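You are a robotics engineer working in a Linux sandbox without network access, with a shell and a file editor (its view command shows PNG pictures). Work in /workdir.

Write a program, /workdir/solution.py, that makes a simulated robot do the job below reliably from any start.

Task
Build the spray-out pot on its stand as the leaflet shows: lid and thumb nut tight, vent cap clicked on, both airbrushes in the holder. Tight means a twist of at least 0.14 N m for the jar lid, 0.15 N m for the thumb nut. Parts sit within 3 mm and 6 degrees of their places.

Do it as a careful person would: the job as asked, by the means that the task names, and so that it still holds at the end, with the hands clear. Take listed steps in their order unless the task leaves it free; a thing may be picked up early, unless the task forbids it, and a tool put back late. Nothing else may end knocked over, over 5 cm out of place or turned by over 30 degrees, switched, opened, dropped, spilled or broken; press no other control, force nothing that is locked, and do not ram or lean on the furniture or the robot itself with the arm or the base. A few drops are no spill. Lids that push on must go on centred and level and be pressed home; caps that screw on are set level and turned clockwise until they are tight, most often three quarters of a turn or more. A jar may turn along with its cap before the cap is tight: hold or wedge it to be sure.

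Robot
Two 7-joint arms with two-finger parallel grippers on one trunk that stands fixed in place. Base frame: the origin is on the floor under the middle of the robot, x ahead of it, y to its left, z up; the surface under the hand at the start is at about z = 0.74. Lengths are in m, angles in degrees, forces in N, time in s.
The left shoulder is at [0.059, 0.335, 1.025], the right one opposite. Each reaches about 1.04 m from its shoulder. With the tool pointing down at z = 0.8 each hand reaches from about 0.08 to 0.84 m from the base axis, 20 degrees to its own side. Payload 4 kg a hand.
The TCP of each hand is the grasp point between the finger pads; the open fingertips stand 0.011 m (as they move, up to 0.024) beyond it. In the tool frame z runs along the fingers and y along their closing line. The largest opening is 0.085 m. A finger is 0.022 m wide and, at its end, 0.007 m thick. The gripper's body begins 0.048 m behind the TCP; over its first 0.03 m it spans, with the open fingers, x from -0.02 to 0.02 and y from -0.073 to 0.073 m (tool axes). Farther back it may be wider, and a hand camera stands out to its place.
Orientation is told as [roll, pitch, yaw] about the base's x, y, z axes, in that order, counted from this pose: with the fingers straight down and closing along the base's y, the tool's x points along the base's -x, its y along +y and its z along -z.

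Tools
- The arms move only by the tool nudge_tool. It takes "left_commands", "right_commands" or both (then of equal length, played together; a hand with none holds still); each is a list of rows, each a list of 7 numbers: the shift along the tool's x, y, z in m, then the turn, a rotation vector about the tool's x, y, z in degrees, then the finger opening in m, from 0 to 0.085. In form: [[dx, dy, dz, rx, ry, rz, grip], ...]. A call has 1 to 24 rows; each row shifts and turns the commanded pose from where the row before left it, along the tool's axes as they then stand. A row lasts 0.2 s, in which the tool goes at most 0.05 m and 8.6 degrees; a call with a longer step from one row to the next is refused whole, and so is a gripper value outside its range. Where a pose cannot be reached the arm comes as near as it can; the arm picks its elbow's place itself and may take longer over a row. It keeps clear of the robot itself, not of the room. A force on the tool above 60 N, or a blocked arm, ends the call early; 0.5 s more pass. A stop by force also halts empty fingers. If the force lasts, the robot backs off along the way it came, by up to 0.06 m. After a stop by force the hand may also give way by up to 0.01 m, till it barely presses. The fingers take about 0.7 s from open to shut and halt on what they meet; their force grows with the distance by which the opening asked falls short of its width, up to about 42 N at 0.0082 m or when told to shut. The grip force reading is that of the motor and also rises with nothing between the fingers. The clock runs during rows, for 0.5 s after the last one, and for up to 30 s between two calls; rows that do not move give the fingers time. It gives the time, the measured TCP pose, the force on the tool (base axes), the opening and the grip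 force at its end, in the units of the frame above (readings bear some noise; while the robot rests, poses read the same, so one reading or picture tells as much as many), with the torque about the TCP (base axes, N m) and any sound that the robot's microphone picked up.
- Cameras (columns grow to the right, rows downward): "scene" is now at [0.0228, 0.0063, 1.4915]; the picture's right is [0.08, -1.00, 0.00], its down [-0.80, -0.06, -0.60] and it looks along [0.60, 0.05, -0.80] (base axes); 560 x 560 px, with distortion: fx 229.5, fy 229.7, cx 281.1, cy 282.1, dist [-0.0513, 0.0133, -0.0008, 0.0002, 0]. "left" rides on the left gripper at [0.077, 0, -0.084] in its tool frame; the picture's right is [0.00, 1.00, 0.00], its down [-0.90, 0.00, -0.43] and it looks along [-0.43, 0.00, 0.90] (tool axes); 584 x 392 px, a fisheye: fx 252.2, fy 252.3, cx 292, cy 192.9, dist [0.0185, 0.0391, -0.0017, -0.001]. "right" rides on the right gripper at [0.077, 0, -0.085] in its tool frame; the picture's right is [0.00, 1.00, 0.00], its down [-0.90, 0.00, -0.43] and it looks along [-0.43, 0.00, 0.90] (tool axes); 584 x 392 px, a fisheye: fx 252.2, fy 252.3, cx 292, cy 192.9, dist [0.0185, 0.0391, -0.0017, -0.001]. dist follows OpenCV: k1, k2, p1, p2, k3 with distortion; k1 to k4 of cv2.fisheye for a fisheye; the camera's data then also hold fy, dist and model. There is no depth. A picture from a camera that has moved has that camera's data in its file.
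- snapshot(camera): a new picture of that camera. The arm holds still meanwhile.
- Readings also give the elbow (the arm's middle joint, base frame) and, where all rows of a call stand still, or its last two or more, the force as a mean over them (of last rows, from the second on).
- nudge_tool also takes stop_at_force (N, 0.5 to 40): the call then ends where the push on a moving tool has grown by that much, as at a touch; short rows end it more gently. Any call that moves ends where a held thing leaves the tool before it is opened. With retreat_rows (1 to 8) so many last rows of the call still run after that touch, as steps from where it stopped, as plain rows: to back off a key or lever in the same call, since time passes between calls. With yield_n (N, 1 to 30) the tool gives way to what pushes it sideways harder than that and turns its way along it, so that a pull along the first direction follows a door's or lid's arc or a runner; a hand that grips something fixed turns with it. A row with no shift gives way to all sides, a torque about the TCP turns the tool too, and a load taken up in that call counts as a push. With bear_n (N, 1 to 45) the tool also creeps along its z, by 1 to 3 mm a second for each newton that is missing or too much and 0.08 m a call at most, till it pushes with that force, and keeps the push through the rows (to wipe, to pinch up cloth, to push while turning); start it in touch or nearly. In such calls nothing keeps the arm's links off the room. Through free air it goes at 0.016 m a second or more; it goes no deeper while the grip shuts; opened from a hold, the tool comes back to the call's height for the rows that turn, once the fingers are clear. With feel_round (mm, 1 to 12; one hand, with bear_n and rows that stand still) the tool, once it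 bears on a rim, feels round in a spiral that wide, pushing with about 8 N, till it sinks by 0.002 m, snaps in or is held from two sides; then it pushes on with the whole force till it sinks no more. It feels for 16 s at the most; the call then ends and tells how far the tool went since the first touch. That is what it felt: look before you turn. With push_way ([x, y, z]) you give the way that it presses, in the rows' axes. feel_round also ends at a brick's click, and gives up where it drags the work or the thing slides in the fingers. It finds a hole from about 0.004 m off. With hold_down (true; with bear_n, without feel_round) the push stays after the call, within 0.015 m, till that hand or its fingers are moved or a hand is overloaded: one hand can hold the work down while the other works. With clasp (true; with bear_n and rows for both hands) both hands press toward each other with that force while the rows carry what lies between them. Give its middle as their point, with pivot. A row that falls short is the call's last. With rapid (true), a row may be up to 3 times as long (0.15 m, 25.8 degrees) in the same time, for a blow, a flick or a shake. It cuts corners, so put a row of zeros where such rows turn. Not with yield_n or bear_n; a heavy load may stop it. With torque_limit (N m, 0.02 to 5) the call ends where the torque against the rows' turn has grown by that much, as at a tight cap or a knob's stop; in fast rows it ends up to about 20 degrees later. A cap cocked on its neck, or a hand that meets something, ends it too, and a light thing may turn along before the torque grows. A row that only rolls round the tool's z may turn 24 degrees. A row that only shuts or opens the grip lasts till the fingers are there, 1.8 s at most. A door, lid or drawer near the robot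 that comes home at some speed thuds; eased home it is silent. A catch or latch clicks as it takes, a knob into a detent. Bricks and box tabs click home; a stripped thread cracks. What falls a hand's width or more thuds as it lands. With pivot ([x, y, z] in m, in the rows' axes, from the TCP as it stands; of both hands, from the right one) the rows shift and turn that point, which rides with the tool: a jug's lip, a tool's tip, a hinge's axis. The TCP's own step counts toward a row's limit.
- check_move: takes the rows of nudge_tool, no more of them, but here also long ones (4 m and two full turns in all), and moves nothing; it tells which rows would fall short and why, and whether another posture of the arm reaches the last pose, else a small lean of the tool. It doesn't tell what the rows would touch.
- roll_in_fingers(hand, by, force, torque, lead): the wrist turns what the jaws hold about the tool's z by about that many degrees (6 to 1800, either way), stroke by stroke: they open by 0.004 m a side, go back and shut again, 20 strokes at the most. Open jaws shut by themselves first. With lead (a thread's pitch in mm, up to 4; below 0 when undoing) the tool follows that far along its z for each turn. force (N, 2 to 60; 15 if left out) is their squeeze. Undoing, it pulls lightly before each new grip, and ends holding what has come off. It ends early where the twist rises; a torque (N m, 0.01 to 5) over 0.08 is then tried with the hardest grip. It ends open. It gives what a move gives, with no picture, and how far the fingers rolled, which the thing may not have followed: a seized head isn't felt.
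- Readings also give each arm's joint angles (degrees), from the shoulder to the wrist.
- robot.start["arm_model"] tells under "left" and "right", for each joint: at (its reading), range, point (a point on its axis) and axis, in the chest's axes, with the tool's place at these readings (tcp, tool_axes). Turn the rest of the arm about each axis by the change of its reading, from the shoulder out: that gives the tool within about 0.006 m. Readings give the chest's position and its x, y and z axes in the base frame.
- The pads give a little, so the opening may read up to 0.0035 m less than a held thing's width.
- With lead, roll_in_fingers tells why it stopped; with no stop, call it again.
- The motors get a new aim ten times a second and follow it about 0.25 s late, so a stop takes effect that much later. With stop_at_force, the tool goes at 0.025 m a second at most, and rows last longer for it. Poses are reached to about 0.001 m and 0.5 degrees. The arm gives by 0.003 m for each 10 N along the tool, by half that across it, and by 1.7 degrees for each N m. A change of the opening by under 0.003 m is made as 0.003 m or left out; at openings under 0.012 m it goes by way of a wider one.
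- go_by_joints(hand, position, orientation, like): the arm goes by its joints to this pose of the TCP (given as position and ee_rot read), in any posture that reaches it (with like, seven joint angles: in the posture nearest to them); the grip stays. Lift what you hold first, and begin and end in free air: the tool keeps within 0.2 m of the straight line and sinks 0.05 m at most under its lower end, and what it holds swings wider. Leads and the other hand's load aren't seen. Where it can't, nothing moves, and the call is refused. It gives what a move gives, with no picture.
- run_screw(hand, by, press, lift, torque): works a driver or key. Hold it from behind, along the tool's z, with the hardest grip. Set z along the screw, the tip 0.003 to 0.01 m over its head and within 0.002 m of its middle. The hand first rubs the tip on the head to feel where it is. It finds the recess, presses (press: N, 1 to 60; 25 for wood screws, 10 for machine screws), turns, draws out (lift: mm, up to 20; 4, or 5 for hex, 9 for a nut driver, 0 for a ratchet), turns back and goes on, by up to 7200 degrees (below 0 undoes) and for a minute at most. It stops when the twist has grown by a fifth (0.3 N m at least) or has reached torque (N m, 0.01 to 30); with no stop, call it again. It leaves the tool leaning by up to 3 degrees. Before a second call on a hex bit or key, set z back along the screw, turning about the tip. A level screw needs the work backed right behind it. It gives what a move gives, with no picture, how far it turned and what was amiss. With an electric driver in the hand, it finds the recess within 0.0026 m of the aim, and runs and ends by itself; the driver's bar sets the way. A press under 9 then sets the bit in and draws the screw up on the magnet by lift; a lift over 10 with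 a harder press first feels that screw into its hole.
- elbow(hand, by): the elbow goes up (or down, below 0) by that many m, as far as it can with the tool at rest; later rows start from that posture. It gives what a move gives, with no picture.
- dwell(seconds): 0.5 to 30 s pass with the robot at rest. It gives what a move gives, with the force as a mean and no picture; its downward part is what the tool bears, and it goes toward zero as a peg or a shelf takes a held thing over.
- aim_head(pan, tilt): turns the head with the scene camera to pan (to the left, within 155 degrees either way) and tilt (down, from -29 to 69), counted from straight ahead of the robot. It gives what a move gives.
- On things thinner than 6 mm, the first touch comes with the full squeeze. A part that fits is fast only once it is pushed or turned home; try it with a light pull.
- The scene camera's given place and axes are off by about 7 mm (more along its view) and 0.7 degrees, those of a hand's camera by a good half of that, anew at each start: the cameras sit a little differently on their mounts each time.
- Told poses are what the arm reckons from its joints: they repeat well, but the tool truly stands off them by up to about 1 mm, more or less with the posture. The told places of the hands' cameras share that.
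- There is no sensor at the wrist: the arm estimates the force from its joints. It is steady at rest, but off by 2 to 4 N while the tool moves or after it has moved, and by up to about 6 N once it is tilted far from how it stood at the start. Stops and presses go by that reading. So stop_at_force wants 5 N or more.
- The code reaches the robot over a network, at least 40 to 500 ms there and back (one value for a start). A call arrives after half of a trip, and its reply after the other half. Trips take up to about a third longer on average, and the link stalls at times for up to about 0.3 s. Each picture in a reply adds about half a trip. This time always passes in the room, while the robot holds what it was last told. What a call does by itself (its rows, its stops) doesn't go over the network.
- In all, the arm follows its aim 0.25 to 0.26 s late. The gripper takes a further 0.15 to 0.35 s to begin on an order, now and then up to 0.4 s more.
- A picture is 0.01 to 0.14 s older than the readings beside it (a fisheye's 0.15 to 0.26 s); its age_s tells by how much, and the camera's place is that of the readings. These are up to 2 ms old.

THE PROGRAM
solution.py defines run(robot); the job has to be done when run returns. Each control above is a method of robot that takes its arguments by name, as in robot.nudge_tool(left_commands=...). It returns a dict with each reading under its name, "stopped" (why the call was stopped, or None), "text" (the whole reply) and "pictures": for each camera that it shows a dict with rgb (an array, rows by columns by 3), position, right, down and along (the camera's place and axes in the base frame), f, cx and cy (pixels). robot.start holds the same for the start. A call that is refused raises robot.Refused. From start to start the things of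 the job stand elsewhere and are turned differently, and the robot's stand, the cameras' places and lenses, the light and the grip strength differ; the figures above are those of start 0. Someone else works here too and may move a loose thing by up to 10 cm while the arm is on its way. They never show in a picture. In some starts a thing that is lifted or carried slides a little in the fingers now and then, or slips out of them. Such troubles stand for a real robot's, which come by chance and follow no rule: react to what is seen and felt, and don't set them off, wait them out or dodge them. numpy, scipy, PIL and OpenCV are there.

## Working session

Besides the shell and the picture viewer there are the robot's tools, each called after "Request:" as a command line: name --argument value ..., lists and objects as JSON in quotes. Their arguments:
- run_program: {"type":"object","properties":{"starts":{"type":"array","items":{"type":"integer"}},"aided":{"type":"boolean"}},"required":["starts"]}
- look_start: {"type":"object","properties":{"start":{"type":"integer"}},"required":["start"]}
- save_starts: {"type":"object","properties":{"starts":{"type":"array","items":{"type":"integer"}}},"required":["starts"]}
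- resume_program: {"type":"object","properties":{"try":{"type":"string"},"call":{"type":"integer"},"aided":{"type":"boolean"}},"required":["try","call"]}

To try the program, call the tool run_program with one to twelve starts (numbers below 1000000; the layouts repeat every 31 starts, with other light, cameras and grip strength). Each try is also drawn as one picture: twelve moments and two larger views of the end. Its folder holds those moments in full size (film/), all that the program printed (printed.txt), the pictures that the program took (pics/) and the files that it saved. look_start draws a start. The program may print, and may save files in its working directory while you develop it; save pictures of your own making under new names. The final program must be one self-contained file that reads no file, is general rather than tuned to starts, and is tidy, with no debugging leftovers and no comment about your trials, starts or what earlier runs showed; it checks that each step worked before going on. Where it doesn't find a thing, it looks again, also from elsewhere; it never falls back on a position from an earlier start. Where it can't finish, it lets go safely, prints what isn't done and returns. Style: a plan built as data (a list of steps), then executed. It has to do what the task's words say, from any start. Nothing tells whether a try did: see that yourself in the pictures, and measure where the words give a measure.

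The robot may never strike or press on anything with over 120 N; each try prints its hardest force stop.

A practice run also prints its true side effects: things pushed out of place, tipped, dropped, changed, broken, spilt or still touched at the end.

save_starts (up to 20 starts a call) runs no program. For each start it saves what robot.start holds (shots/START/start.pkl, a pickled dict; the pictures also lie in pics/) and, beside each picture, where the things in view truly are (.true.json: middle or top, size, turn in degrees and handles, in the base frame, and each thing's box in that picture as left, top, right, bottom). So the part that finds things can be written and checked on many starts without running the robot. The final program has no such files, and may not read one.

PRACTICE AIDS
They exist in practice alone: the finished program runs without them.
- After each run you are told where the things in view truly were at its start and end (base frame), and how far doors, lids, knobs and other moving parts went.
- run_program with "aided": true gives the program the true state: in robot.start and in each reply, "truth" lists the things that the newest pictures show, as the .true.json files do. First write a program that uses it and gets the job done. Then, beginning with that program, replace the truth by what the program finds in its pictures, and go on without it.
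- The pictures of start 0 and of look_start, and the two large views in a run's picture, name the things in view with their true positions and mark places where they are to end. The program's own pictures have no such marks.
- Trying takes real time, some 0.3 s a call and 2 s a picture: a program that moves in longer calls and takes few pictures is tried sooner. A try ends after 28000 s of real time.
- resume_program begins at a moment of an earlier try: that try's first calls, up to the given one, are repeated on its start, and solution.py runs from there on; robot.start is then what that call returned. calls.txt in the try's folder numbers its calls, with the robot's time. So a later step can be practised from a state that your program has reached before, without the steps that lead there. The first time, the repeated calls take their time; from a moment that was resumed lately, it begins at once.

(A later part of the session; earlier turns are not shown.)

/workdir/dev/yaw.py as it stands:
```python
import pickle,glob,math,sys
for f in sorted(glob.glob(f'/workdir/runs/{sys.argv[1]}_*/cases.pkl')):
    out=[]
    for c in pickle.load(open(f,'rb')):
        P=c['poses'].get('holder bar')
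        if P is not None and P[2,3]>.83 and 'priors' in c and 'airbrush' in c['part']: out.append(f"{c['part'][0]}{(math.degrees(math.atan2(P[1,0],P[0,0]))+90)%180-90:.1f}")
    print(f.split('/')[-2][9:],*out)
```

Request:
run_program --starts '[37200,38100,39000,39900,40801,41701,42624,43512,44413,45298,46202,47105]'

```text
start 37200: the program ran to its end; ended at 1299 s after 603 calls; force stops 0; side effects: none; picture: runs/042_start37200/film.png
truly, at the start (base frame, m): jar middle [0.637, 0.273, 0.78], turned 82.0 degrees; splash guard middle [0.834, 0.264, 0.759], turned -85.0 degrees; vent filter middle [0.512, 0.254, 0.752], turned -117.0 degrees; square post middle [0.758, -0.25, 0.8], turned -90.0 degrees; holder bar middle [0.703, 0.063, 0.754], turned -84.0 degrees; red-handled airbrush middle [0.616, -0.175, 0.78], turned -90.0 degrees; red-handled airbrush middle [0.616, -0.245, 0.78], turned -90.0 degrees; jar lid middle [0.596, 0.175, 0.763], turned -90.0 degrees; vent cap middle [0.784, -0.071, 0.756], turned -28.0 degrees; thumb nut middle [0.762, 0.187, 0.753], turned 17.0 degrees; pot stand middle [0.613, 0.0, 0.765], turned -90.0 degrees; pot board middle [0.658, 0.0, 0.751], turned -90.0 degrees; ink middle [0.538, -0.495, 0.777], turned -90.0 degrees
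truly, at the end (base frame, m): jar middle [0.613, 0.062, 0.792], turned -89.0 degrees; square post middle [0.613, -0.058, 0.812], turned -89.0 degrees; holder bar middle [0.613, -0.058, 0.851], turned -89.0 degrees; red-handled airbrush middle [0.619, -0.098, 0.875], turned -91.0 degrees; red-handled airbrush middle [0.618, -0.018, 0.874], turned -88.0 degrees; jar lid middle [0.611, 0.062, 0.833], turned -90.0 degrees; vent cap middle [0.613, 0.062, 0.853], turned -30.0 degrees; thumb nut middle [0.613, -0.058, 0.862], turned -28.0 degrees; ink middle [0.538, -0.495, 0.777], turned -90.0 degrees; thinner middle [0.543, -0.565, 0.777], turned -90.0 degrees; fixative middle [0.608, -0.53, 0.777], turned -90.0 degrees; pad box middle [0.573, 0.505, 0.754], turned -2.0 degrees; polish tin middle [0.563, 0.585, 0.753], turned -90.0 degrees; folded white t-shirt middle [0.403, -0.71, 0.771], turned -89.0 degrees; lacquer bottle middle [0.598, 0.665, 0.777], turned -90.0 degrees; folded white t-shirt middle [0.413, -0.706, 0.75], turned -91.0 degrees
truly, parts that move: brown carton right wall turns from 90 (shut) to 0 (open) degrees: 2 at the start, 2 to 2 on the way, 2 at the end
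set the jar into the stand's ring: the jar has slid far in the fingers
hang the splash guard into the jar: the splash guard has slipped out of the fingers
done

start 38100: the program ran to its end; ended at 1378 s after 601 calls; force stops 0; side effects: none; picture: runs/042_start38100/film.png
truly, at the start (base frame, m): jar middle [0.691, 0.307, 0.78], turned -176.0 degrees; splash guard middle [0.592, 0.355, 0.765], turned -172.0 degrees; vent filter middle [0.472, 0.082, 0.754], turned 76.0 degrees; square post middle [0.708, -0.2, 0.8], turned -90.0 degrees; holder bar middle [0.728, 0.076, 0.754], turned 127.0 degrees; red-handled airbrush middle [0.566, -0.125, 0.78], turned -90.0 degrees; red-handled airbrush middle [0.577, -0.278, 0.75], turned 75.0 degrees; jar lid middle [0.458, 0.262, 0.762], turned -86.0 degrees; vent cap middle [0.678, 0.22, 0.756], turned -94.0 degrees; thumb nut middle [0.724, -0.102, 0.753], turned 169.0 degrees; pot stand middle [0.563, 0.05, 0.765], turned -90.0 degrees; pot board middle [0.608, 0.05, 0.751], turned -90.0 degrees; ink middle [0.488, -0.445, 0.777], turned -90.0 degrees; pad box middle [0.523, 0.555, 0.754], turned -2.0 degrees
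truly, at the end (base frame, m): jar middle [0.563, 0.111, 0.792], turned -16.0 degrees; square post middle [0.562, -0.008, 0.812], turned -89.0 degrees; holder bar middle [0.562, -0.008, 0.851], turned 89.0 degrees; red-handled airbrush middle [0.567, 0.032, 0.875], turned -88.0 degrees; red-handled airbrush middle [0.566, -0.048, 0.875], turned -91.0 degrees; jar lid middle [0.561, 0.111, 0.833], turned -90.0 degrees; vent cap middle [0.563, 0.111, 0.853], turned -105.0 degrees; thumb nut middle [0.562, -0.008, 0.862], turned 168.0 degrees; thinner middle [0.493, -0.515, 0.777], turned -90.0 degrees; ink middle [0.488, -0.445, 0.777], turned -90.0 degrees; fixative middle [0.558, -0.48, 0.777], turned -90.0 degrees; pad box middle [0.523, 0.555, 0.754], turned -2.0 degrees; polish tin middle [0.513, 0.635, 0.753], turned -90.0 degrees; folded white t-shirt middle [0.353, -0.66, 0.771], turned -89.0 degrees; folded white t-shirt middle [0.363, -0.656, 0.75], turned -91.0 degrees; caddy middle [0.543, -0.665, 0.757], turned -90.0 degrees
truly, parts that move: brown carton right top flap turns from 90 (shut) to 0 (open) degrees: -0 at the start, -0 to -0 on the way, -0 at the end
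set the second airbrush into the holder: the second airbrush has slipped out of the fingers
done

start 39000: the program ran to its end; ended at 1200 s after 556 calls; force stops 0; side effects: none; picture: runs/042_start39000/film.png
truly, at the start (base frame, m): jar middle [0.732, 0.317, 0.78], turned -117.0 degrees; splash guard middle [0.645, 0.335, 0.765], turned 22.0 degrees; vent filter middle [0.534, 0.265, 0.754], turned -50.0 degrees; square post middle [0.758, -0.2, 0.8], turned -90.0 degrees; holder bar middle [0.725, -0.077, 0.754], turned -177.0 degrees; red-handled airbrush middle [0.616, -0.124, 0.78], turned -90.0 degrees; red-handled airbrush middle [0.513, -0.206, 0.751], turned -12.0 degrees; jar lid middle [0.508, 0.193, 0.762], turned 138.0 degrees; vent cap middle [0.776, 0.225, 0.756], turned 109.0 degrees; thumb nut middle [0.698, 0.166, 0.753], turned 18.0 degrees; pot stand middle [0.613, 0.05, 0.765], turned -90.0 degrees; pot board middle [0.658, 0.05, 0.751], turned -90.0 degrees; pad box middle [0.573, 0.555, 0.754], turned -2.0 degrees; ink middle [0.538, -0.445, 0.777], turned -90.0 degrees
truly, at the end (base frame, m): jar middle [0.614, 0.112, 0.792], turned -178.0 degrees; square post middle [0.613, -0.008, 0.812], turned -90.0 degrees; holder bar middle [0.613, -0.008, 0.851], turned -90.0 degrees; red-handled airbrush middle [0.617, 0.032, 0.875], turned -88.0 degrees; red-handled airbrush middle [0.618, -0.048, 0.874], turned -90.0 degrees; jar lid middle [0.611, 0.112, 0.833], turned -90.0 degrees; vent cap middle [0.614, 0.112, 0.853], turned 104.0 degrees; thumb nut middle [0.613, -0.008, 0.862], turned -63.0 degrees; thinner middle [0.543, -0.515, 0.777], turned -90.0 degrees; ink middle [0.538, -0.445, 0.777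], turned -90.0 degrees; fixative middle [0.608, -0.48, 0.777], turned -90.0 degrees; folded white t-shirt middle [0.403, -0.66, 0.771], turned -89.0 degrees; pad box middle [0.573, 0.555, 0.754], turned -2.0 degrees; folded white t-shirt middle [0.413, -0.655, 0.75], turned -91.0 degrees; polish tin middle [0.563, 0.635, 0.753], turned -90.0 degrees; caddy middle [0.593, -0.665, 0.757], turned -90.0 degrees
truly, parts that move: brown carton right wall turns from 90 (shut) to 0 (open) degrees: 2 at the start, 2 to 2 on the way, 2 at the end; brown carton right top flap turns from 90 (shut) to 0 (open) degrees: -0 at the start, -0 to -0 on the way, -0 at the end
set the lid on the jar: the lid has slid in the fingers
done

start 39900: the program ran to its end; ended at 986 s after 497 calls; force stops 0; side effects: none; picture: runs/042_start39900/film.png
truly, at the start (base frame, m): jar middle [0.728, 0.356, 0.78], turned -111.0 degrees; splash guard middle [0.554, 0.326, 0.765], turned 165.0 degrees; vent filter middle [0.529, 0.041, 0.754], turned 85.0 degrees; square post middle [0.758, -0.2, 0.8], turned -90.0 degrees; holder bar middle [0.728, 0.08, 0.754], turned -90.0 degrees; red-handled airbrush middle [0.616, -0.125, 0.78], turned -90.0 degrees; red-handled airbrush middle [0.485, -0.126, 0.749], turned -22.0 degrees; jar lid middle [0.531, 0.221, 0.763], turned -116.0 degrees; vent cap middle [0.696, 0.187, 0.756], turned -111.0 degrees; thumb nut middle [0.768, 0.003, 0.753], turned 9.0 degrees; pot stand middle [0.613, 0.05, 0.765], turned -90.0 degrees; pot board middle [0.658, 0.05, 0.751], turned -90.0 degrees; pad box middle [0.573, 0.555, 0.754], turned -2.0 degrees; ink middle [0.538, -0.445, 0.777], turned -90.0 degrees; polish tin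 middle [0.563, 0.635, 0.753], turned -90.0 degrees; fixative middle [0.608, -0.48, 0.777], turned -90.0 degrees
truly, at the end (base frame, m): jar middle [0.612, 0.112, 0.792], turned 73.0 degrees; square post middle [0.612, -0.008, 0.812], turned -89.0 degrees; holder bar middle [0.612, -0.008, 0.851], turned -89.0 degrees; red-handled airbrush middle [0.618, 0.032, 0.874], turned -89.0 degrees; red-handled airbrush middle [0.619, -0.048, 0.874], turned -91.0 degrees; jar lid middle [0.61, 0.112, 0.833], turned -89.0 degrees; vent cap middle [0.612, 0.112, 0.853], turned -128.0 degrees; thumb nut middle [0.612, -0.008, 0.862], turned -55.0 degrees; thinner middle [0.543, -0.515, 0.777], turned -90.0 degrees; ink middle [0.538, -0.445, 0.777], turned -90.0 degrees; fixative middle [0.608, -0.48, 0.777], turned -90.0 degrees; pad box middle [0.573, 0.555, 0.754], turned -2.0 degrees; folded white t-shirt middle [0.403, -0.66, 0.771], turned -89.0 degrees; folded white t-shirt middle [0.413, -0.656, 0.75], turned -91.0 degrees; polish tin middle [0.563, 0.635, 0.753], turned -90.0 degrees; caddy middle [0.593, -0.665, 0.757], turned -90.0 degrees
truly, parts that move: brown carton right wall turns from 90 (shut) to 0 (open) degrees: 2 at the start, 2 to 2 on the way, 2 at the end
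done

start 40801: the program ran to its end; ended at 1280 s after 530 calls; force stops 0; side effects: none; picture: runs/042_start40801/film.png
truly, at the start (base frame, m): jar middle [0.592, 0.111, 0.78], turned -2.0 degrees; splash guard middle [0.584, 0.248, 0.759], turned -143.0 degrees; vent filter middle [0.486, 0.18, 0.754], turned 102.0 degrees; square post middle [0.708, -0.35, 0.8], turned -90.0 degrees; holder bar middle [0.736, -0.189, 0.754], turned -107.0 degrees; red-handled airbrush middle [0.448, -0.238, 0.75], turned -41.0 degrees; red-handled airbrush middle [0.566, -0.344, 0.78], turned -90.0 degrees; jar lid middle [0.505, 0.068, 0.763], turned 50.0 degrees; vent cap middle [0.687, -0.006, 0.756], turned -169.0 degrees; thumb nut middle [0.718, -0.085, 0.753], turned -41.0 degrees; pot stand middle [0.563, -0.1, 0.765], turned -90.0 degrees; pot board middle [0.608, -0.1, 0.751], turned -90.0 degrees; pad box middle [0.523, 0.405, 0.754], turned -2.0 degrees
truly, at the end (base frame, m): jar middle [0.564, -0.038, 0.792], turned 35.0 degrees; square post middle [0.563, -0.158, 0.812], turned -89.0 degrees; holder bar middle [0.563, -0.158, 0.851], turned -91.0 degrees; red-handled airbrush middle [0.568, -0.197, 0.874], turned -91.0 degrees; red-handled airbrush middle [0.569, -0.118, 0.874], turned -89.0 degrees; jar lid middle [0.562, -0.038, 0.833], turned -90.0 degrees; vent cap middle [0.564, -0.038, 0.853], turned 175.0 degrees; thumb nut middle [0.563, -0.158, 0.862], turned -38.0 degrees; ink middle [0.488, -0.595, 0.777], turned -90.0 degrees; lacquer bottle middle [0.548, 0.565, 0.777], turned -90.0 degrees; polish tin middle [0.513, 0.485, 0.753], turned -90.0 degrees; pad box middle [0.523, 0.405, 0.754], turned -2.0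 degrees; touch-up bottle middle [0.543, 0.635, 0.777], turned -90.0 degrees; fixative middle [0.558, -0.63, 0.777], turned -90.0 degrees; thinner middle [0.493, -0.665, 0.777], turned -90.0 degrees; brown carton right top flap middle [0.445, 0.625, 0.744], turned to -0.0 degrees (shut 90.0, open 0.0)
truly, parts that move: brown carton right top flap turns from 90 (shut) to 0 (open) degrees: -0 at the start, -0 to -0 on the way, -0 at the end; brown carton back top flap turns from 90 (shut) to 0 (open) degrees: 0 at the start, 0 to 0 on the way, 0 at the end
done

start 41701: the program ran to its end; ended at 1122 s after 584 calls; force stops 0; side effects: none; picture: runs/042_start41701/film.png
truly, at the start (base frame, m): jar middle [0.714, 0.373, 0.78], turned -62.0 degrees; splash guard middle [0.599, 0.401, 0.765], turned 83.0 degrees; vent filter middle [0.535, 0.246, 0.754], turned 174.0 degrees; square post middle [0.708, -0.15, 0.8], turned -90.0 degrees; holder bar middle [0.615, 0.3, 0.754], turned 69.0 degrees; red-handled airbrush middle [0.566, -0.074, 0.78], turned -90.0 degrees; red-handled airbrush middle [0.557, -0.231, 0.749], turned 77.0 degrees; jar lid middle [0.457, 0.13, 0.762], turned 5.0 degrees; vent cap middle [0.701, 0.29, 0.756], turned 176.0 degrees; thumb nut middle [0.753, -0.003, 0.752], turned -46.0 degrees; pad box middle [0.523, 0.605, 0.754], turned -2.0 degrees; pot stand middle [0.563, 0.1, 0.765], turned -90.0 degrees; pot board middle [0.608, 0.1, 0.751], turned -90.0 degrees; polish tin middle [0.513, 0.685, 0.753], turned -90.0 degrees; ink middle [0.488, -0.395, 0.777], turned -90.0 degrees; lacquer bottle middle [0.548, 0.765, 0.777], turned -90.0 degrees
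truly, at the end (base frame, m): jar middle [0.563, 0.163, 0.792], turned -31.0 degrees; square post middle [0.563, 0.042, 0.812], turned -88.0 degrees; holder bar middle [0.563, 0.042, 0.851], turned 89.0 degrees; red-handled airbrush middle [0.57, 0.082, 0.874], turned -90.0 degrees; red-handled airbrush middle [0.567, 0.002, 0.874], turned -93.0 degrees; jar lid middle [0.561, 0.163, 0.833], turned -89.0 degrees; vent cap middle [0.563, 0.163, 0.853], turned 155.0 degrees; thumb nut middle [0.563, 0.042, 0.862], turned 25.0 degrees; thinner middle [0.493, -0.465, 0.777], turned -90.0 degrees; ink middle [0.488, -0.395, 0.777], turned -90.0 degrees; fixative middle [0.558, -0.43, 0.777], turned -90.0 degrees; folded white t-shirt middle [0.353, -0.61, 0.771], turned -89.0 degrees; pad box middle [0.523, 0.605, 0.754], turned -2.0 degrees; folded white t-shirt middle [0.363, -0.606, 0.75], turned -91.0 degrees; caddy middle [0.543, -0.615, 0.757], turned -90.0 degrees; polish tin middle [0.513, 0.685, 0.753], turned -90.0 degrees
done

start 42624: the program ran to its end; ended at 1148 s after 561 calls; force stops 0; side effects: none; picture: runs/042_start42624/film.png
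truly, at the start (base frame, m): jar middle [0.667, 0.226, 0.78], turned 21.0 degrees; splash guard middle [0.524, 0.186, 0.765], turned -23.0 degrees; vent filter middle [0.533, 0.076, 0.754], turned 76.0 degrees; square post middle [0.758, -0.3, 0.8], turned -90.0 degrees; holder bar middle [0.782, 0.077, 0.754], turned 96.0 degrees; red-handled airbrush middle [0.616, -0.224, 0.78], turned -90.0 degrees; red-handled airbrush middle [0.618, -0.407, 0.747], turned -168.0 degrees; jar lid middle [0.608, 0.116, 0.763], turned -104.0 degrees; vent cap middle [0.72, 0.125, 0.756], turned -63.0 degrees; thumb nut middle [0.791, -0.21, 0.753], turned 54.0 degrees; pot stand middle [0.613, -0.05, 0.765], turned -90.0 degrees; pot board middle [0.658, -0.05, 0.751], turned -90.0 degrees
truly, at the end (base frame, m): jar middle [0.613, 0.011, 0.792], turned -163.0 degrees; square post middle [0.613, -0.108, 0.812], turned -90.0 degrees; holder bar middle [0.613, -0.108, 0.851], turned 88.0 degrees; red-handled airbrush middle [0.62, -0.068, 0.874], turned -90.0 degrees; red-handled airbrush middle [0.616, -0.148, 0.874], turned -92.0 degrees; jar lid middle [0.611, 0.011, 0.833], turned -90.0 degrees; vent cap middle [0.613, 0.011, 0.853], turned -57.0 degrees; thumb nut middle [0.613, -0.108, 0.862], turned 94.0 degrees; ink middle [0.538, -0.545, 0.777], turned -90.0 degrees; thinner middle [0.543, -0.615, 0.777], turned -90.0 degrees; polish tin middle [0.563, 0.535, 0.753], turned -90.0 degrees; pad box middle [0.573, 0.455, 0.754], turned -2.0 degrees; fixative middle [0.608, -0.58, 0.777], turned -90.0 degrees; lacquer bottle middle [0.598, 0.615, 0.777], turned -90.0 degrees; brown carton right wall middle [0.413, 0.675, 0.744], turned to 2.0 degrees (shut 90.0,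 open 0.0); brown carton right top flap middle [0.495, 0.675, 0.744], turned to -0.0 degrees (shut 90.0, open 0.0)
truly, parts that move: brown carton right wall turns from 90 (shut) to 0 (open) degrees: 2 at the start, 2 to 2 on the way, 2 at the end; brown carton right top flap turns from 90 (shut) to 0 (open) degrees: -0 at the start, -0 to -0 on the way, -0 at the end
set the jar into the stand's ring: the jar is no longer where it was
done

start 43512: the program ran to its end; ended at 1210 s after 534 calls; force stops 0; side effects: none; picture: runs/042_start43512/film.png
truly, at the start (base frame, m): jar middle [0.701, 0.251, 0.78], turned 18.0 degrees; splash guard middle [0.434, 0.226, 0.759], turned -86.0 degrees; vent filter middle [0.531, 0.097, 0.754], turned -76.0 degrees; square post middle [0.708, -0.3, 0.8], turned -90.0 degrees; holder bar middle [0.707, -0.049, 0.754], turned 131.0 degrees; red-handled airbrush middle [0.442, -0.179, 0.749], turned 39.0 degrees; red-handled airbrush middle [0.514, -0.391, 0.749], turned 143.0 degrees; jar lid middle [0.593, 0.22, 0.763], turned 156.0 degrees; vent cap middle [0.683, -0.159, 0.756], turned 89.0 degrees; thumb nut middle [0.703, -0.263, 0.753], turned 172.0 degrees; pot stand middle [0.563, -0.05, 0.765], turned -90.0 degrees; pot board middle [0.608, -0.05, 0.751], turned -90.0 degrees; pot leaflet middle [0.879, 0.058, 0.873], turned -89.0 degrees; pad box middle [0.523, 0.455, 0.754], turned -2.0 degrees; ink middle [0.488, -0.545, 0.777], turned -90.0 degrees
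truly, at the end (base frame, m): jar middle [0.564, 0.014, 0.792], turned -56.0 degrees; square post middle [0.563, -0.107, 0.812], turned -89.0 degrees; holder bar middle [0.562, -0.107, 0.851], turned 89.0 degrees; red-handled airbrush middle [0.567, -0.067, 0.875], turned -87.0 degrees; red-handled airbrush middle [0.567, -0.147, 0.874], turned -90.0 degrees; jar lid middle [0.561, 0.014, 0.833], turned -90.0 degrees; vent cap middle [0.564, 0.014, 0.853], turned 116.0 degrees; thumb nut middle [0.562, -0.107, 0.862], turned 169.0 degrees; ink middle [0.488, -0.545, 0.777], turned -90.0 degrees; thinner middle [0.493, -0.615, 0.777], turned -90.0 degrees; polish tin middle [0.513, 0.535, 0.753], turned -90.0 degrees; fixative middle [0.558, -0.58, 0.777], turned -90.0 degrees; pad box middle [0.523, 0.455, 0.754], turned -2.0 degrees; lacquer bottle middle [0.548, 0.615, 0.777], turned -90.0 degrees; touch-up bottle middle [0.543, 0.685, 0.777], turned -90.0 degrees; brown carton right top flap middle [0.445, 0.675, 0.744], turned to -0.0 degrees (shut 90.0, open 0.0)
truly, parts that move: brown carton right top flap turns from 90 (shut) to 0 (open) degrees: -0 at the start, -0 to -0 on the way, -0 at the end
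done

start 44413: the program ran to its end; ended at 1325 s after 552 calls; force stops 0; side effects: none; picture: runs/042_start44413/film.png
truly, at the start (base frame, m): jar middle [0.644, 0.348, 0.78], turned 20.0 degrees; splash guard middle [0.54, 0.212, 0.765], turned -112.0 degrees; vent filter middle [0.755, 0.313, 0.751], turned 139.0 degrees; square post middle [0.708, -0.2, 0.8], turned -90.0 degrees; holder bar middle [0.715, 0.052, 0.754], turned 42.0 degrees; red-handled airbrush middle [0.566, -0.125, 0.78], turned -90.0 degrees; red-handled airbrush middle [0.526, -0.272, 0.751], turned 50.0 degrees; jar lid middle [0.502, 0.299, 0.763], turned 40.0 degrees; vent cap middle [0.696, 0.208, 0.756], turned 153.0 degrees; thumb nut middle [0.698, -0.126, 0.753], turned 93.0 degrees; pot stand middle [0.563, 0.05, 0.765], turned -90.0 degrees; pot board middle [0.608, 0.05, 0.751], turned -90.0 degrees; ink middle [0.488, -0.445, 0.777], turned -90.0 degrees; pad box middle [0.523, 0.555, 0.754], turned -2.0 degrees; fixative middle [0.558, -0.48, 0.777], turned -90.0 degrees; thinner middle [0.493, -0.515, 0.777], turned -90.0 degrees
truly, at the end (base frame, m): jar middle [0.564, 0.111, 0.792], turned 58.0 degrees; square post middle [0.563, -0.009, 0.812], turned -90.0 degrees; holder bar middle [0.563, -0.009, 0.851], turned 88.0 degrees; red-handled airbrush middle [0.569, 0.031, 0.875], turned -90.0 degrees; red-handled airbrush middle [0.568, -0.048, 0.874], turned -92.0 degrees; jar lid middle [0.562, 0.111, 0.833], turned -89.0 degrees; vent cap middle [0.564, 0.111, 0.853], turned 136.0 degrees; thumb nut middle [0.563, -0.009, 0.862], turned 149.0 degrees; thinner middle [0.493, -0.515, 0.777], turned -90.0 degrees; ink middle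 [0.488, -0.445, 0.777], turned -90.0 degrees; fixative middle [0.558, -0.48, 0.777], turned -90.0 degrees; pad box middle [0.523, 0.555, 0.754], turned -2.0 degrees; polish tin middle [0.513, 0.635, 0.753], turned -90.0 degrees; folded white t-shirt middle [0.353, -0.66, 0.771], turned -89.0 degrees; folded white t-shirt middle [0.363, -0.656, 0.75], turned -91.0 degrees; caddy middle [0.543, -0.665, 0.757], turned -90.0 degrees
done

start 45298: the program ran to its end; ended at 1114 s after 592 calls; force stops 0; side effects: none; picture: runs/042_start45298/film.png
truly, at the start (base frame, m): jar middle [0.763, 0.38, 0.778], turned 152.0 degrees; splash guard middle [0.489, 0.401, 0.765], turned -38.0 degrees; vent filter middle [0.462, 0.054, 0.752], turned 114.0 degrees; square post middle [0.708, -0.15, 0.8], turned -90.0 degrees; holder bar middle [0.717, -0.022, 0.754], turned 70.0 degrees; red-handled airbrush middle [0.452, -0.102, 0.751], turned 39.0 degrees; red-handled airbrush middle [0.542, -0.243, 0.75], turned 35.0 degrees; jar lid middle [0.583, 0.401, 0.763], turned 92.0 degrees; vent cap middle [0.691, 0.282, 0.756], turned 60.0 degrees; thumb nut middle [0.679, -0.11, 0.753], turned 113.0 degrees; pot stand middle [0.563, 0.1, 0.765], turned -90.0 degrees; pot board middle [0.608, 0.1, 0.751], turned -90.0 degrees; pad box middle [0.523, 0.605, 0.754], turned -2.0 degrees; ink middle [0.488, -0.395, 0.777], turned -90.0 degrees
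truly, at the end (base frame, m): jar middle [0.563, 0.163, 0.792], turned -148.0 degrees; square post middle [0.563, 0.042, 0.812], turned -90.0 degrees; holder bar middle [0.563, 0.042, 0.851], turned 88.0 degrees; red-handled airbrush middle [0.566, 0.003, 0.875], turned -91.0 degrees; red-handled airbrush middle [0.569, 0.082, 0.875], turned -89.0 degrees; jar lid middle [0.561, 0.163, 0.833], turned -90.0 degrees; vent cap middle [0.563, 0.163, 0.853], turned 34.0 degrees; thumb nut middle [0.563, 0.042, 0.862], turned 105.0 degrees; thinner middle [0.493, -0.465, 0.777], turned -90.0 degrees; ink middle [0.488, -0.395, 0.777], turned -90.0 degrees; fixative middle [0.558, -0.43, 0.777], turned -90.0 degrees; folded white t-shirt middle [0.353, -0.61, 0.771], turned -89.0 degrees; pad box middle [0.523, 0.605, 0.754], turned -2.0 degrees; folded white t-shirt middle [0.363, -0.606, 0.75], turned -91.0 degrees; caddy middle [0.543, -0.615, 0.757], turned -90.0 degrees; polish tin middle [0.513, 0.685, 0.753], turned -90.0 degrees
done

start 46202: the program ran to its end; ended at 1247 s after 635 calls; force stops 0; side effects: none; picture: runs/042_start46202/film.png
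truly, at the start (base frame, m): jar middle [0.702, 0.162, 0.78], turned 24.0 degrees; splash guard middle [0.534, 0.171, 0.765], turned 89.0 degrees; vent filter middle [0.588, 0.082, 0.754], turned -112.0 degrees; square post middle [0.708, -0.35, 0.8], turned -90.0 degrees; holder bar middle [0.668, 0.045, 0.754], turned -70.0 degrees; red-handled airbrush middle [0.453, -0.356, 0.751], turned 12.0 degrees; red-handled airbrush middle [0.576, -0.427, 0.751], turned -46.0 degrees; jar lid middle [0.47, 0.052, 0.763], turned -97.0 degrees; vent cap middle [0.739, -0.06, 0.756], turned -160.0 degrees; thumb nut middle [0.741, -0.229, 0.753], turned -79.0 degrees; pot stand middle [0.563, -0.1, 0.765], turned -90.0 degrees; pot board middle [0.608, -0.1, 0.751], turned -90.0 degrees; ink middle [0.488, -0.595, 0.777], turned -90.0 degrees; pad box middle [0.523, 0.405, 0.754], turned -2.0 degrees
truly, at the end (base frame, m): jar middle [0.564, -0.037, 0.792], turned -148.0 degrees; square post middle [0.563, -0.157, 0.812], turned -89.0 degrees; holder bar middle [0.563, -0.157, 0.851], turned -91.0 degrees; red-handled airbrush middle [0.568, -0.118, 0.875], turned -89.0 degrees; red-handled airbrush middle [0.568, -0.198, 0.874], turned -91.0 degrees; jar lid middle [0.562, -0.037, 0.833], turned -88.0 degrees; vent cap middle [0.564, -0.037, 0.853], turned -152.0 degrees; thumb nut middle [0.563, -0.157, 0.862], turned -79.0 degrees; ink middle [0.488, -0.595, 0.777], turned -90.0 degrees; lacquer bottle middle [0.548, 0.565, 0.777], turned -90.0 degrees; polish tin middle [0.513, 0.485, 0.753], turned -90.0 degrees; pad box middle [0.523, 0.405, 0.754], turned -2.0 degrees; touch-up bottle middle [0.543, 0.635, 0.777], turned -90.0 degrees; fixative middle [0.558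, -0.63, 0.777], turned -90.0 degrees; thinner middle [0.493, -0.665, 0.777], turned -90.0 degrees; brown carton right top flap middle [0.445, 0.625, 0.744], turned to -0.0 degrees (shut 90.0, open 0.0)
truly, parts that move: brown carton right top flap turns from 90 (shut) to 0 (open) degrees: -0 at the start, -0 to -0 on the way, -0 at the end
set the first airbrush into the holder: the fingers did not close on the first airbrush
set the second airbrush into the holder: the fingers did not close on the second airbrush
done

start 47105: the program ran to its end; ended at 1202 s after 578 calls; force stops 0; side effects: none; picture: runs/042_start47105/film.png
truly, at the start (base frame, m): jar middle [0.764, 0.234, 0.78], turned 36.0 degrees; splash guard middle [0.489, 0.125, 0.759], turned -128.0 degrees; vent filter middle [0.558, 0.292, 0.754], turned -2.0 degrees; square post middle [0.758, -0.25, 0.8], turned -90.0 degrees; holder bar middle [0.754, -0.167, 0.754], turned -114.0 degrees; red-handled airbrush middle [0.616, -0.175, 0.78], turned -90.0 degrees; red-handled airbrush middle [0.468, -0.155, 0.747], turned 119.0 degrees; jar lid middle [0.596, 0.175, 0.763], turned -90.0 degrees; vent cap middle [0.674, 0.167, 0.756], turned 52.0 degrees; thumb nut middle [0.77, -0.045, 0.753], turned 112.0 degrees; pad box middle [0.573, 0.505, 0.754], turned -2.0 degrees; pot stand middle [0.613, 0.0, 0.765], turned -90.0 degrees; pot board middle [0.658, 0.0, 0.751], turned -90.0 degrees; polish tin middle [0.563, 0.585, 0.753], turned -90.0 degrees
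truly, at the end (base frame, m): jar middle [0.614, 0.062, 0.792], turned -134.0 degrees; square post middle [0.613, -0.058, 0.812], turned -91.0 degrees; holder bar middle [0.613, -0.058, 0.851], turned -93.0 degrees; red-handled airbrush middle [0.621, -0.018, 0.874], turned -90.0 degrees; red-handled airbrush middle [0.615, -0.098, 0.875], turned -94.0 degrees; jar lid middle [0.611, 0.062, 0.833], turned -90.0 degrees; vent cap middle [0.614, 0.062, 0.853], turned 44.0 degrees; thumb nut middle [0.613, -0.058, 0.862], turned 173.0 degrees; ink middle [0.538, -0.495, 0.777], turned -90.0 degrees; thinner middle [0.543, -0.565, 0.777], turned -90.0 degrees; pad box middle [0.573, 0.505, 0.754], turned -2.0 degrees; fixative middle [0.608, -0.53, 0.777], turned -90.0 degrees; polish tin middle [0.563, 0.585, 0.753], turned -90.0 degrees; lacquer bottle middle [0.598, 0.665, 0.777], turned -90.0 degrees; folded white t-shirt middle [0.403, -0.71, 0.771], turned -89.0 degrees; folded white t-shirt middle [0.413, -0.706, 0.75], turned -91.0 degrees
truly, parts that move: brown carton right wall turns from 90 (shut) to 0 (open) degrees: 2 at the start, 2 to 2 on the way, 2 at the end; brown carton right top flap turns from 90 (shut) to 0 (open) degrees: -0 at the start, -0 to -0 on the way, -0 at the end
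done
```

View /workdir/runs/042_start47105/film.png

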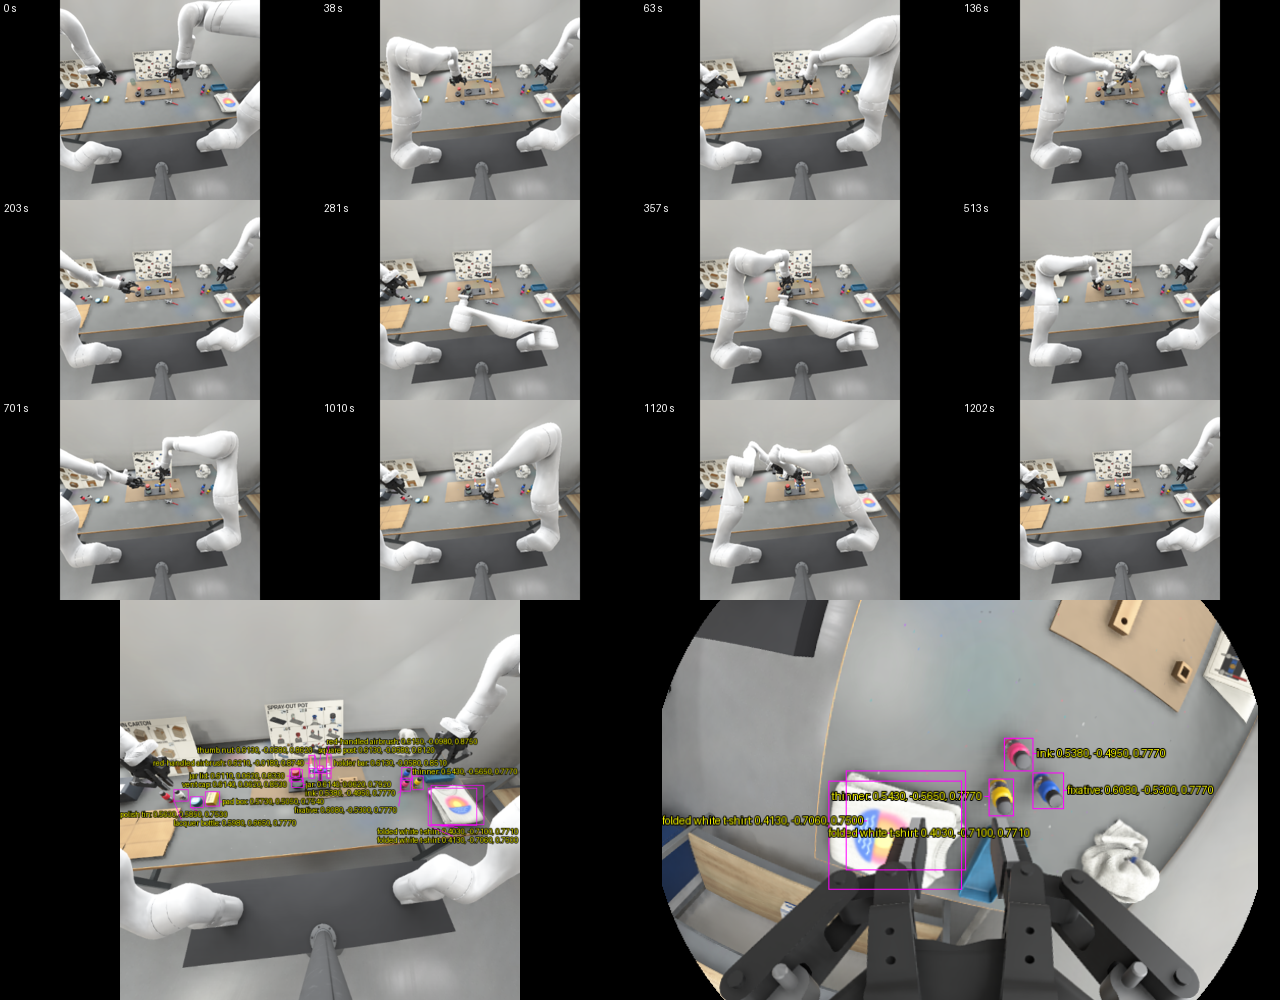

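```bash
cd /workdir && python3 dev/yaw.py 042; cat src/g_job.py
```

```text
37200 f-1.6 f-0.6 s0.6 s1.4 f1.2 s1.2
38100 f4.1 f4.3 f-1.6 s-1.9 s-1.3 s-1.5 s-2.0 s-1.3 s-1.4 f-1.2 s-1.3
39000 f-1.7 f-1.8 s-0.8 s-0.2 s-0.2 s-0.8 s-0.1 f-0.1 s-0.5
39900 f-3.1 f-0.5 s-0.3 s0.8 f0.7 s0.8
40801 f-3.4 f-1.7 s-1.3 s-0.8 s-0.5 f-0.8 s-0.9
41701 f-4.8 f-3.1 s-3.0 s-2.7 s-2.7 s-2.9 s-1.4 f-1.4 s-1.6
42624 f-4.3 f-2.8 s-3.1 s-2.5 s-2.1 s-3.1 s-2.5 f-2.3 s-2.7
43512 f-1.1 f-1.2 s-1.7 s-1.4 s-1.4 s-1.5 s-0.9 f-0.8 s-0.6
44413 f-3.6 f-3.0 s-2.8 s-2.1 s-2.2 s-3.0 s-2.4 f-2.3 s-2.3
45298 f-5.0 f-2.7 f-2.5 f-3.0 f-2.8 s-2.7 s-2.7 s-1.8 s-3.0 s-2.2 f-2.1 s-2.1
46202 f-3.6 f-2.0 f-1.7 f-1.5 f-2.0 s-1.7 s-2.7 s-2.4 s-2.0 s-1.5 f-1.4 s-1.3
47105 f-2.5 f-2.5 s-2.4 s-2.7 s-2.6 s-2.3 s-0.8 f-0.8 f-1.6 f-3.3 s-3.3


# ---------------------------------------------------------------- fitting the parts

SNUG_TORQUE = 0.42

# How far a held part may be off, in mm along and degrees about the tool's axes: as grasped, slid, slid far.
IN_HAND = [((1, 0.3, 1), (0.3, 0.7, 0.3)), ((4, 0.5, 4), (1, 12, 1)), ((8, 0.5, 20), (1.5, 20, 1.5))]


@dataclass
class Thread:
    pitch: float
    turns: float
    torque: float


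@dataclass
class Seat:
    """Where a part is set down: at a place (mm) in the frame of its support, entered from depth mm above.
    A threaded part goes on from there as it is turned. Seated, it may lean and be turned by so many degrees.
    A nose-heavy part is set back by some mm against the wall of its hole, which keeps it level."""
    part: str
    support: str
    place: tuple
    depth: float
    thread: Thread = None
    lean: float = 5.0
    askew: float = 4.0
    setback: float = 0.0


class Fitter(Worker):
    """The skills that the leaflet calls for."""

    def support(self, seat):
        return self.bench.parts.get(seat.support, self.bench.stand)

    def target(self, seat):
        support = self.support(seat).pose
        yaw = heading((support + self.bench.stand.pose)[:3, 0])
        return frame(apply(support, np.array(seat.place) * MM), turn(Z, yaw))

    def proud(self, seat):
        """How many mm a part stands above its seat."""
        return (self.bench.parts[seat.part].pose - self.target(seat))[2, 3] / MM

    def measure(self, arm, seat, *leeways):
        """Look with both hands at a part that is at its seat or just over it."""
        bench, part, support = self.bench, self.bench.parts[seat.part], self.support(seat)
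        views = self.both_views(arm, part)
        if evidence(bench.stand, views, bench.things(bench.stand)) < -80:
            bench.stand_moved = True
            raise Trouble("the stand is no longer where it was")
        if support is not bench.stand:
            bench.follow(support, views, leeway((0.7, 0.7, 0.1), (0.3, 0.3, 2)), FINE)
        if not bench.track(part, views, *leeways):
            part.doubtful = True
            raise Trouble(f"the {part.name} is not seen where it should be")

    def insert(self, arm, seat, yaw):
        """Bring the held part over its seat, see how it sits in the fingers, and feel it home."""
        part, hold = arm.load, arm.hold

        def tool(height):
            return self.target(seat) @ frame(height * MM * Z, turn(Z, yaw)) @ inverse(arm.hold)

        self.travel(arm, tool(seat.depth + 32))
        if arm.touch(tool(seat.depth + 12), 9):
            arm.go(shifted(arm.aim, 0.012 * Z))
        self.measure(arm, seat, *(leeway(shift, degrees, arm.aim[:3, :3]) for shift, degrees in IN_HAND))
        arm.hold = inverse(arm.aim) @ part.pose
        if np.any(np.greater(gap(hold, arm.hold), (0.004, 8))):
            raise Trouble(f"the {part.name} has slid in the fingers")
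        arm.go(tool(self.proud(seat) - 4))
        arm.touch(tool(-5), 6, 0.002)
        if 2.2 < self.proud(seat) < seat.depth + 4:
            arm.press(10, feel_round=3)
        if self.proud(seat) > 3.5:
            part.doubtful, arm.balked = arm.balked, True
            raise Trouble(f"the {part.name} does not go home")
        if seat.setback:
            arm.go(shifted(arm.aim, seat.setback * MM * self.target(seat)[:3, 0]))

    def check(self, arm, seat):
        """See whether a part sits in its place, and note it if so."""
        part = self.bench.parts[seat.part]
        part.support = None
        self.measure(arm, seat, leeway((1.5, 1.5, 1), (1, 1, 4)), leeway((2, 2, 1), 3), leeway(6, 15))
        target = self.target(seat)
        off = inverse(target) @ squared(part.pose, target, 0 if seat.thread else part.period)
        if norm(off[:3, 3]) < 3 * MM and angle(off[:3, 2], Z) < seat.lean and abs(heading(off[:3, 0])) < seat.askew:
            part.support = self.support(seat)
            part.pose = squared(part.pose, target, part.period)

    def check_anew(self, seat):
        self.check(self.look_at(self.bench.parts[seat.part], elevation=65).arm, seat)

    def put(self, seat):
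        """Set a part into its seat, in stages where one grasp will not do."""
        part = self.bench.parts[seat.part]
        period, lean = (0, 15) if seat.thread else (part.period, 100)
        for _ in range(5):
            if part.support:
                return
            self.locate(part)
            target = self.target(seat)
            move = self.choose(part, part.grips, alike(target, period), lean)
            if part.shape is BRUSH and part.pose[2, 2] < 0.8:
                staged = self.choose(part, part.grips, alike(target, 0))
                move = staged if move is None or move.cost > staged.cost + 2.5 else move
            if move is None:
                self.set_aside(part)
                continue
            self.pick(part, move)
            self.insert(move.arm, seat, heading((inverse(target) @ move.target)[:3, 0]))
            self.release(move.arm)
            self.check(move.arm, seat)
            if not part.support:
                self.check_anew(seat)
        if not part.support:
            raise Trouble(f"the {part.name} does not sit in its place")

    def review(self, seat):
        """Look once more at a fitted part, and set it right if it has been disturbed."""
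        if self.bench.parts[seat.part].support:
            self.check_anew(seat)
        self.put(seat)

    def overhead(self, arm, part):
        """How awkward it is for an arm to work on a part from straight above."""
        pose = frame(part.centre + 0.055 * Z, turn(Z, 180) @ DOWN)
        return arm.strain(pose) + arm.posture(pose).reach

    def station(self, arm, part, by=0):
        """Where to grasp an upright part from above so that the wrist has room to turn by some degrees."""
        upright = frame(part.pose[:3, 3], turn(Z, heading(part.pose[:3, 0])))

        def cost(pose):
            roll = arm.posture(pose).roll
            ends = np.array([roll, roll - np.clip(by, -170, 170)])
            return abs(roll - arm.posture(arm.aim).roll) + 1000 * np.any(np.abs(ends - 192) > 150)

        return min((upright @ grasp.tool for grasp in grasps([replace(part.grips[0], pitches=(0,))])), key=cost)

    def straddle(self, arm, seat):
        """Bring the open fingers down on both sides of a fitted part."""
        part = self.bench.parts[seat.part]
        arm.jaws((part.grips[0].width + 17) * MM)
        self.travel(arm, backed(self.station(arm, part, 170), 0.035))
        self.measure(arm, seat, leeway((1, 1, 0.5), (0.5, 0.5, 4)), leeway(3, 4))
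        if arm.touch(self.station(arm, part, 170), 9):
            raise Trouble(f"the fingers met something on their way to the {part.name}")

    def twist(self, arm, seat, by, torque, pitch=0.0):
        """Turn a straddled part clockwise. Tells whether the twist rose to the torque."""
        part, thread = self.bench.parts[seat.part], seat.thread
        arm.jaws((part.grips[0].width + 17) * MM)
        arm.go(*arm.sweep(arm.aim, self.station(arm, part, by)))
        rolled, tight = arm.roll(by, torque, pitch)
        height = np.clip(self.proud(seat) - abs(pitch) * rolled / 360, -thread.pitch * thread.turns, 0)
        part.pose = shifted(part.pose, (height - self.proud(seat)) * MM * Z) @ frame(rot=turn(Z, -rolled))
        self.measure(arm, seat, leeway((1, 1, 0.5), (0.5, 0.5, 8)), leeway(3, 4))
        return tight

    def screw_down(self, arm, seat):
        """Run a part down its thread, snug it, and try that it withstands the twist that is asked."""
        part, thread = self.bench.parts[seat.part], seat.thread
        stroke, proofs = 170 if part.period else 900, [thread.torque + spare for spare in (0.04, 0.04, 0.03, 0.02)]
        self.straddle(arm, seat)
        for _ in range(math.ceil(360 * (thread.turns + 0.5) / stroke)):
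            if self.twist(arm, seat, stroke, proofs[0], thread.pitch):
                break
        if self.proud(seat) > 2.4 - thread.pitch * thread.turns:
            self.twist(arm, seat, -150, SNUG_TORQUE)
            raise Trouble(f"the {part.name} does not run down its thread")
        self.twist(arm, seat, 30, SNUG_TORQUE)
        if not any(self.twist(arm, seat, 20, proof) for proof in proofs):
            raise Trouble(f"the {part.name} does not come tight")
        arm.go(backed(arm.aim, 0.035), step=0.012)

    def side_approach(self):
        """From where the jar can be held while the other arm turns the lid: the arm, its pose at
        the jar, the places that its hand passes, and the loose parts that are in its way."""
        bench, jar, options = self.bench, self.bench.parts["jar"], []
        loose = [part for part in bench.parts.values() if part.pose is not None and not part.support]
        for arm, grasp in itertools.product(self.arms, list(grasps([JAR_SIDE_GRIP]))):
            poses = [backed(shifted(grasp.tool, jar.pose[:3, 3]), back) for back in (0, 0.025, 0.05)]
            hands = [arm.body(pose, FULL_OPENING)[0] for pose in poses]
            cost = max(map(arm.strain, poses)) + 2 * self.overhead(self.other(arm), bench.parts["lid"])
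            if cost < math.inf and clearance(hands, bench.obstacles(jar, *loose)) > 0.002:
                in_the_way = [part for part in loose if clearance(hands, [part]) < 0.003]
                cost += angle(grasp.tool[:3, 2], -arm.side * Y) / 60 + 8 * len(in_the_way)
                cost += 10 * float(ramp(clearance(hands, bench.obstacles(jar, *in_the_way)), 0.008, 0))
                options.append((cost, arm, poses[0], hands, in_the_way))
        if not options:
            raise Trouble("the jar cannot be held from any side")
        return min(options, key=lambda option: option[0])[1:]

    def steady_jar(self):
        """Take hold of the jar from the side, under its lid."""
        jar = self.bench.parts["jar"]
        arm, pose, hands, in_the_way = self.side_approach()
        grasp = inverse(jar.pose) @ pose
        for part in in_the_way:
            self.locate(part)
            self.set_aside(part, hands)
        self.park(self.other(arm))
        arm.jaws(0.08)
        self.travel(arm, backed(jar.pose @ grasp, 0.05))
        self.look(arm)
        if arm.touch(jar.pose @ grasp, 9):
            raise Trouble("the fingers met something on their way to the jar")
        arm.grip(jar, JAR_SIDE_GRIP.width * MM)
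        return arm

    def tighten_lid(self, seat):
        holder = self.steady_jar()
        self.screw_down(self.other(holder), seat)
        self.release(holder)

    def handier(self, part):
        """The arm that is better placed to work on a part from above; the other makes room."""
        arm = min(self.arms, key=lambda a: self.overhead(a, part) + 2 * norm(a.aim[:2, 3] - part.centre[:2]))
        if norm(arm.aim[:2, 3] - part.centre[:2]) > 0.03:
            self.park(self.other(arm))
        return arm

    def tighten_nut(self, seat):
        self.screw_down(self.handier(self.bench.parts[seat.part]), seat)

    def face_port(self, seat):
        """Turn the shut jar in its ring, clockwise only, until the lid's port looks to the front."""
        lid = self.bench.parts[seat.part]
        arm = self.handier(lid)
        self.straddle(arm, seat)
        for _ in range(12):
            off = heading((inverse(self.bench.stand.pose) @ lid.pose)[:3, 0])
            if -4.5 < off < 3.5:
                arm.go(backed(arm.aim, 0.035), step=0.012)
                return
            self.twist(arm, seat, max(off % 360 / math.ceil(off % 360 / 170), 6), SNUG_TORQUE)
        raise Trouble("the jar does not turn in its ring")

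    def click_on(self, seat):
        """Press on the cap with the fingertips, harder each time, until it snaps."""
        cap = self.bench.parts[seat.part]
        self.put(seat)
        arm = self.handier(cap)
        arm.jaws(0.012)
        top = apply(cap.pose, 2 * cap.shape.centre)
        pose = frame(top + fingertip(0.012) * Z, self.station(arm, cap)[:3, :3])
        self.travel(arm, backed(pose, 0.012))
        arm.touch(backed(pose, -0.004), 6, 0.002)
        for force in (15, 25, 35, 45):
            arm.press(force)
            clicked = any("snap" in listener.heard for listener in self.arms)
            if clicked:
                break
        arm.go(backed(pose, 0.02), step=0.008)
        self.check(arm, seat)
        if not (clicked and cap.support):
            raise Trouble(f"the {cap.name} does not click on")

    def withdraw(self):
        """Put down what is still held and take both hands away."""
        for arm in self.arms:
            if arm.load:
                self.set_aside(arm.load)
        for arm in sorted(self.arms, key=lambda a: -a.aim[2, 3]):
            self.park(arm)

    def carry_out(self, step):
        """Do a step, starting it afresh after any trouble. Tells whether it got done."""
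        self.used_places.clear()
        for arm in self.arms:
            arm.shunned.clear()
        for attempt in range(ATTEMPTS):
            try:
                if attempt:
                    self.recover()
                step.skill(self, *step.arguments)
                return True
            except (Trouble, self.robot.Refused) as trouble:
                print(f"{step.words}: {trouble}")
        return False


# ---------------------------------------------------------------- the plan

ATTEMPTS = 8


@dataclass
class Step:
    words: str
    skill: object
    arguments: tuple = ()


JAR_SEAT = Seat("jar", "stand", (0, 62, 12), 15)
GUARD_SEAT = Seat("splash guard", "jar", (0, 0, 42), 27)
LID_SEAT = Seat("lid", "jar", (0, 0, 62.5), 18, Thread(pitch=3, turns=1.5, torque=0.14))
FILTER_SEAT = Seat("filter", "lid", (0, 0, 27.3), 5)
CAP_SEAT = Seat("vent cap", "lid", (0, 0, 28), 15)
POST_SEAT = Seat("post", "stand", (0, -58, 12), 26)
BAR_SEAT = Seat("holder bar", "post", (0, 0, 85), 23)
NUT_SEAT = Seat("thumb nut", "post", (0, 0, 103), 5, Thread(pitch=1, turns=6, torque=0.15))
INNER_SEAT = Seat("first airbrush", "holder bar", (0, 40, 32), 17, lean=7, askew=2.8, setback=1.5)
OUTER_SEAT = Seat("second airbrush", "holder bar", (0, -40, 32), 17, lean=7, askew=2.8, setback=1.5)

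PLAN = [
    Step("find the stand and the parts", Fitter.survey),
    Step("set the jar into the stand's ring", Fitter.put, (JAR_SEAT,)),
    Step("hang the splash guard into the jar", Fitter.put, (GUARD_SEAT,)),
    Step("set the lid on the jar", Fitter.put, (LID_SEAT,)),
    Step("screw the lid tight", Fitter.tighten_lid, (LID_SEAT,)),
    Step("turn the lid's port to the front", Fitter.face_port, (LID_SEAT,)),
    Step("set the filter into the lid", Fitter.put, (FILTER_SEAT,)),
    Step("click the vent cap on", Fitter.click_on, (CAP_SEAT,)),
    Step("set the post into its socket", Fitter.put, (POST_SEAT,)),
    Step("set the holder bar on the post", Fitter.put, (BAR_SEAT,)),
    Step("set the thumb nut on the stud", Fitter.put, (NUT_SEAT,)),
    Step("screw the thumb nut tight", Fitter.tighten_nut, (NUT_SEAT,)),
    Step("set the first airbrush into the holder", Fitter.put, (INNER_SEAT,)),
    Step("set the second airbrush into the holder", Fitter.put, (OUTER_SEAT,)),
    Step("see that the first airbrush still sits right", Fitter.review, (INNER_SEAT,)),
    Step("see that the second airbrush still sits right", Fitter.review, (OUTER_SEAT,)),
]
LET_GO = [Step("free the hands", Fitter.recover), Step("take the hands away", Fitter.withdraw)]


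def run(robot):
    fitter = Fitter(robot)
    left_over = list(itertools.dropwhile(fitter.carry_out, PLAN))
    left_over += [step for step in LET_GO if not fitter.carry_out(step)]
    print("Not done: " + "; ".join(step.words for step in left_over) if left_over else "The pot is built.")
```

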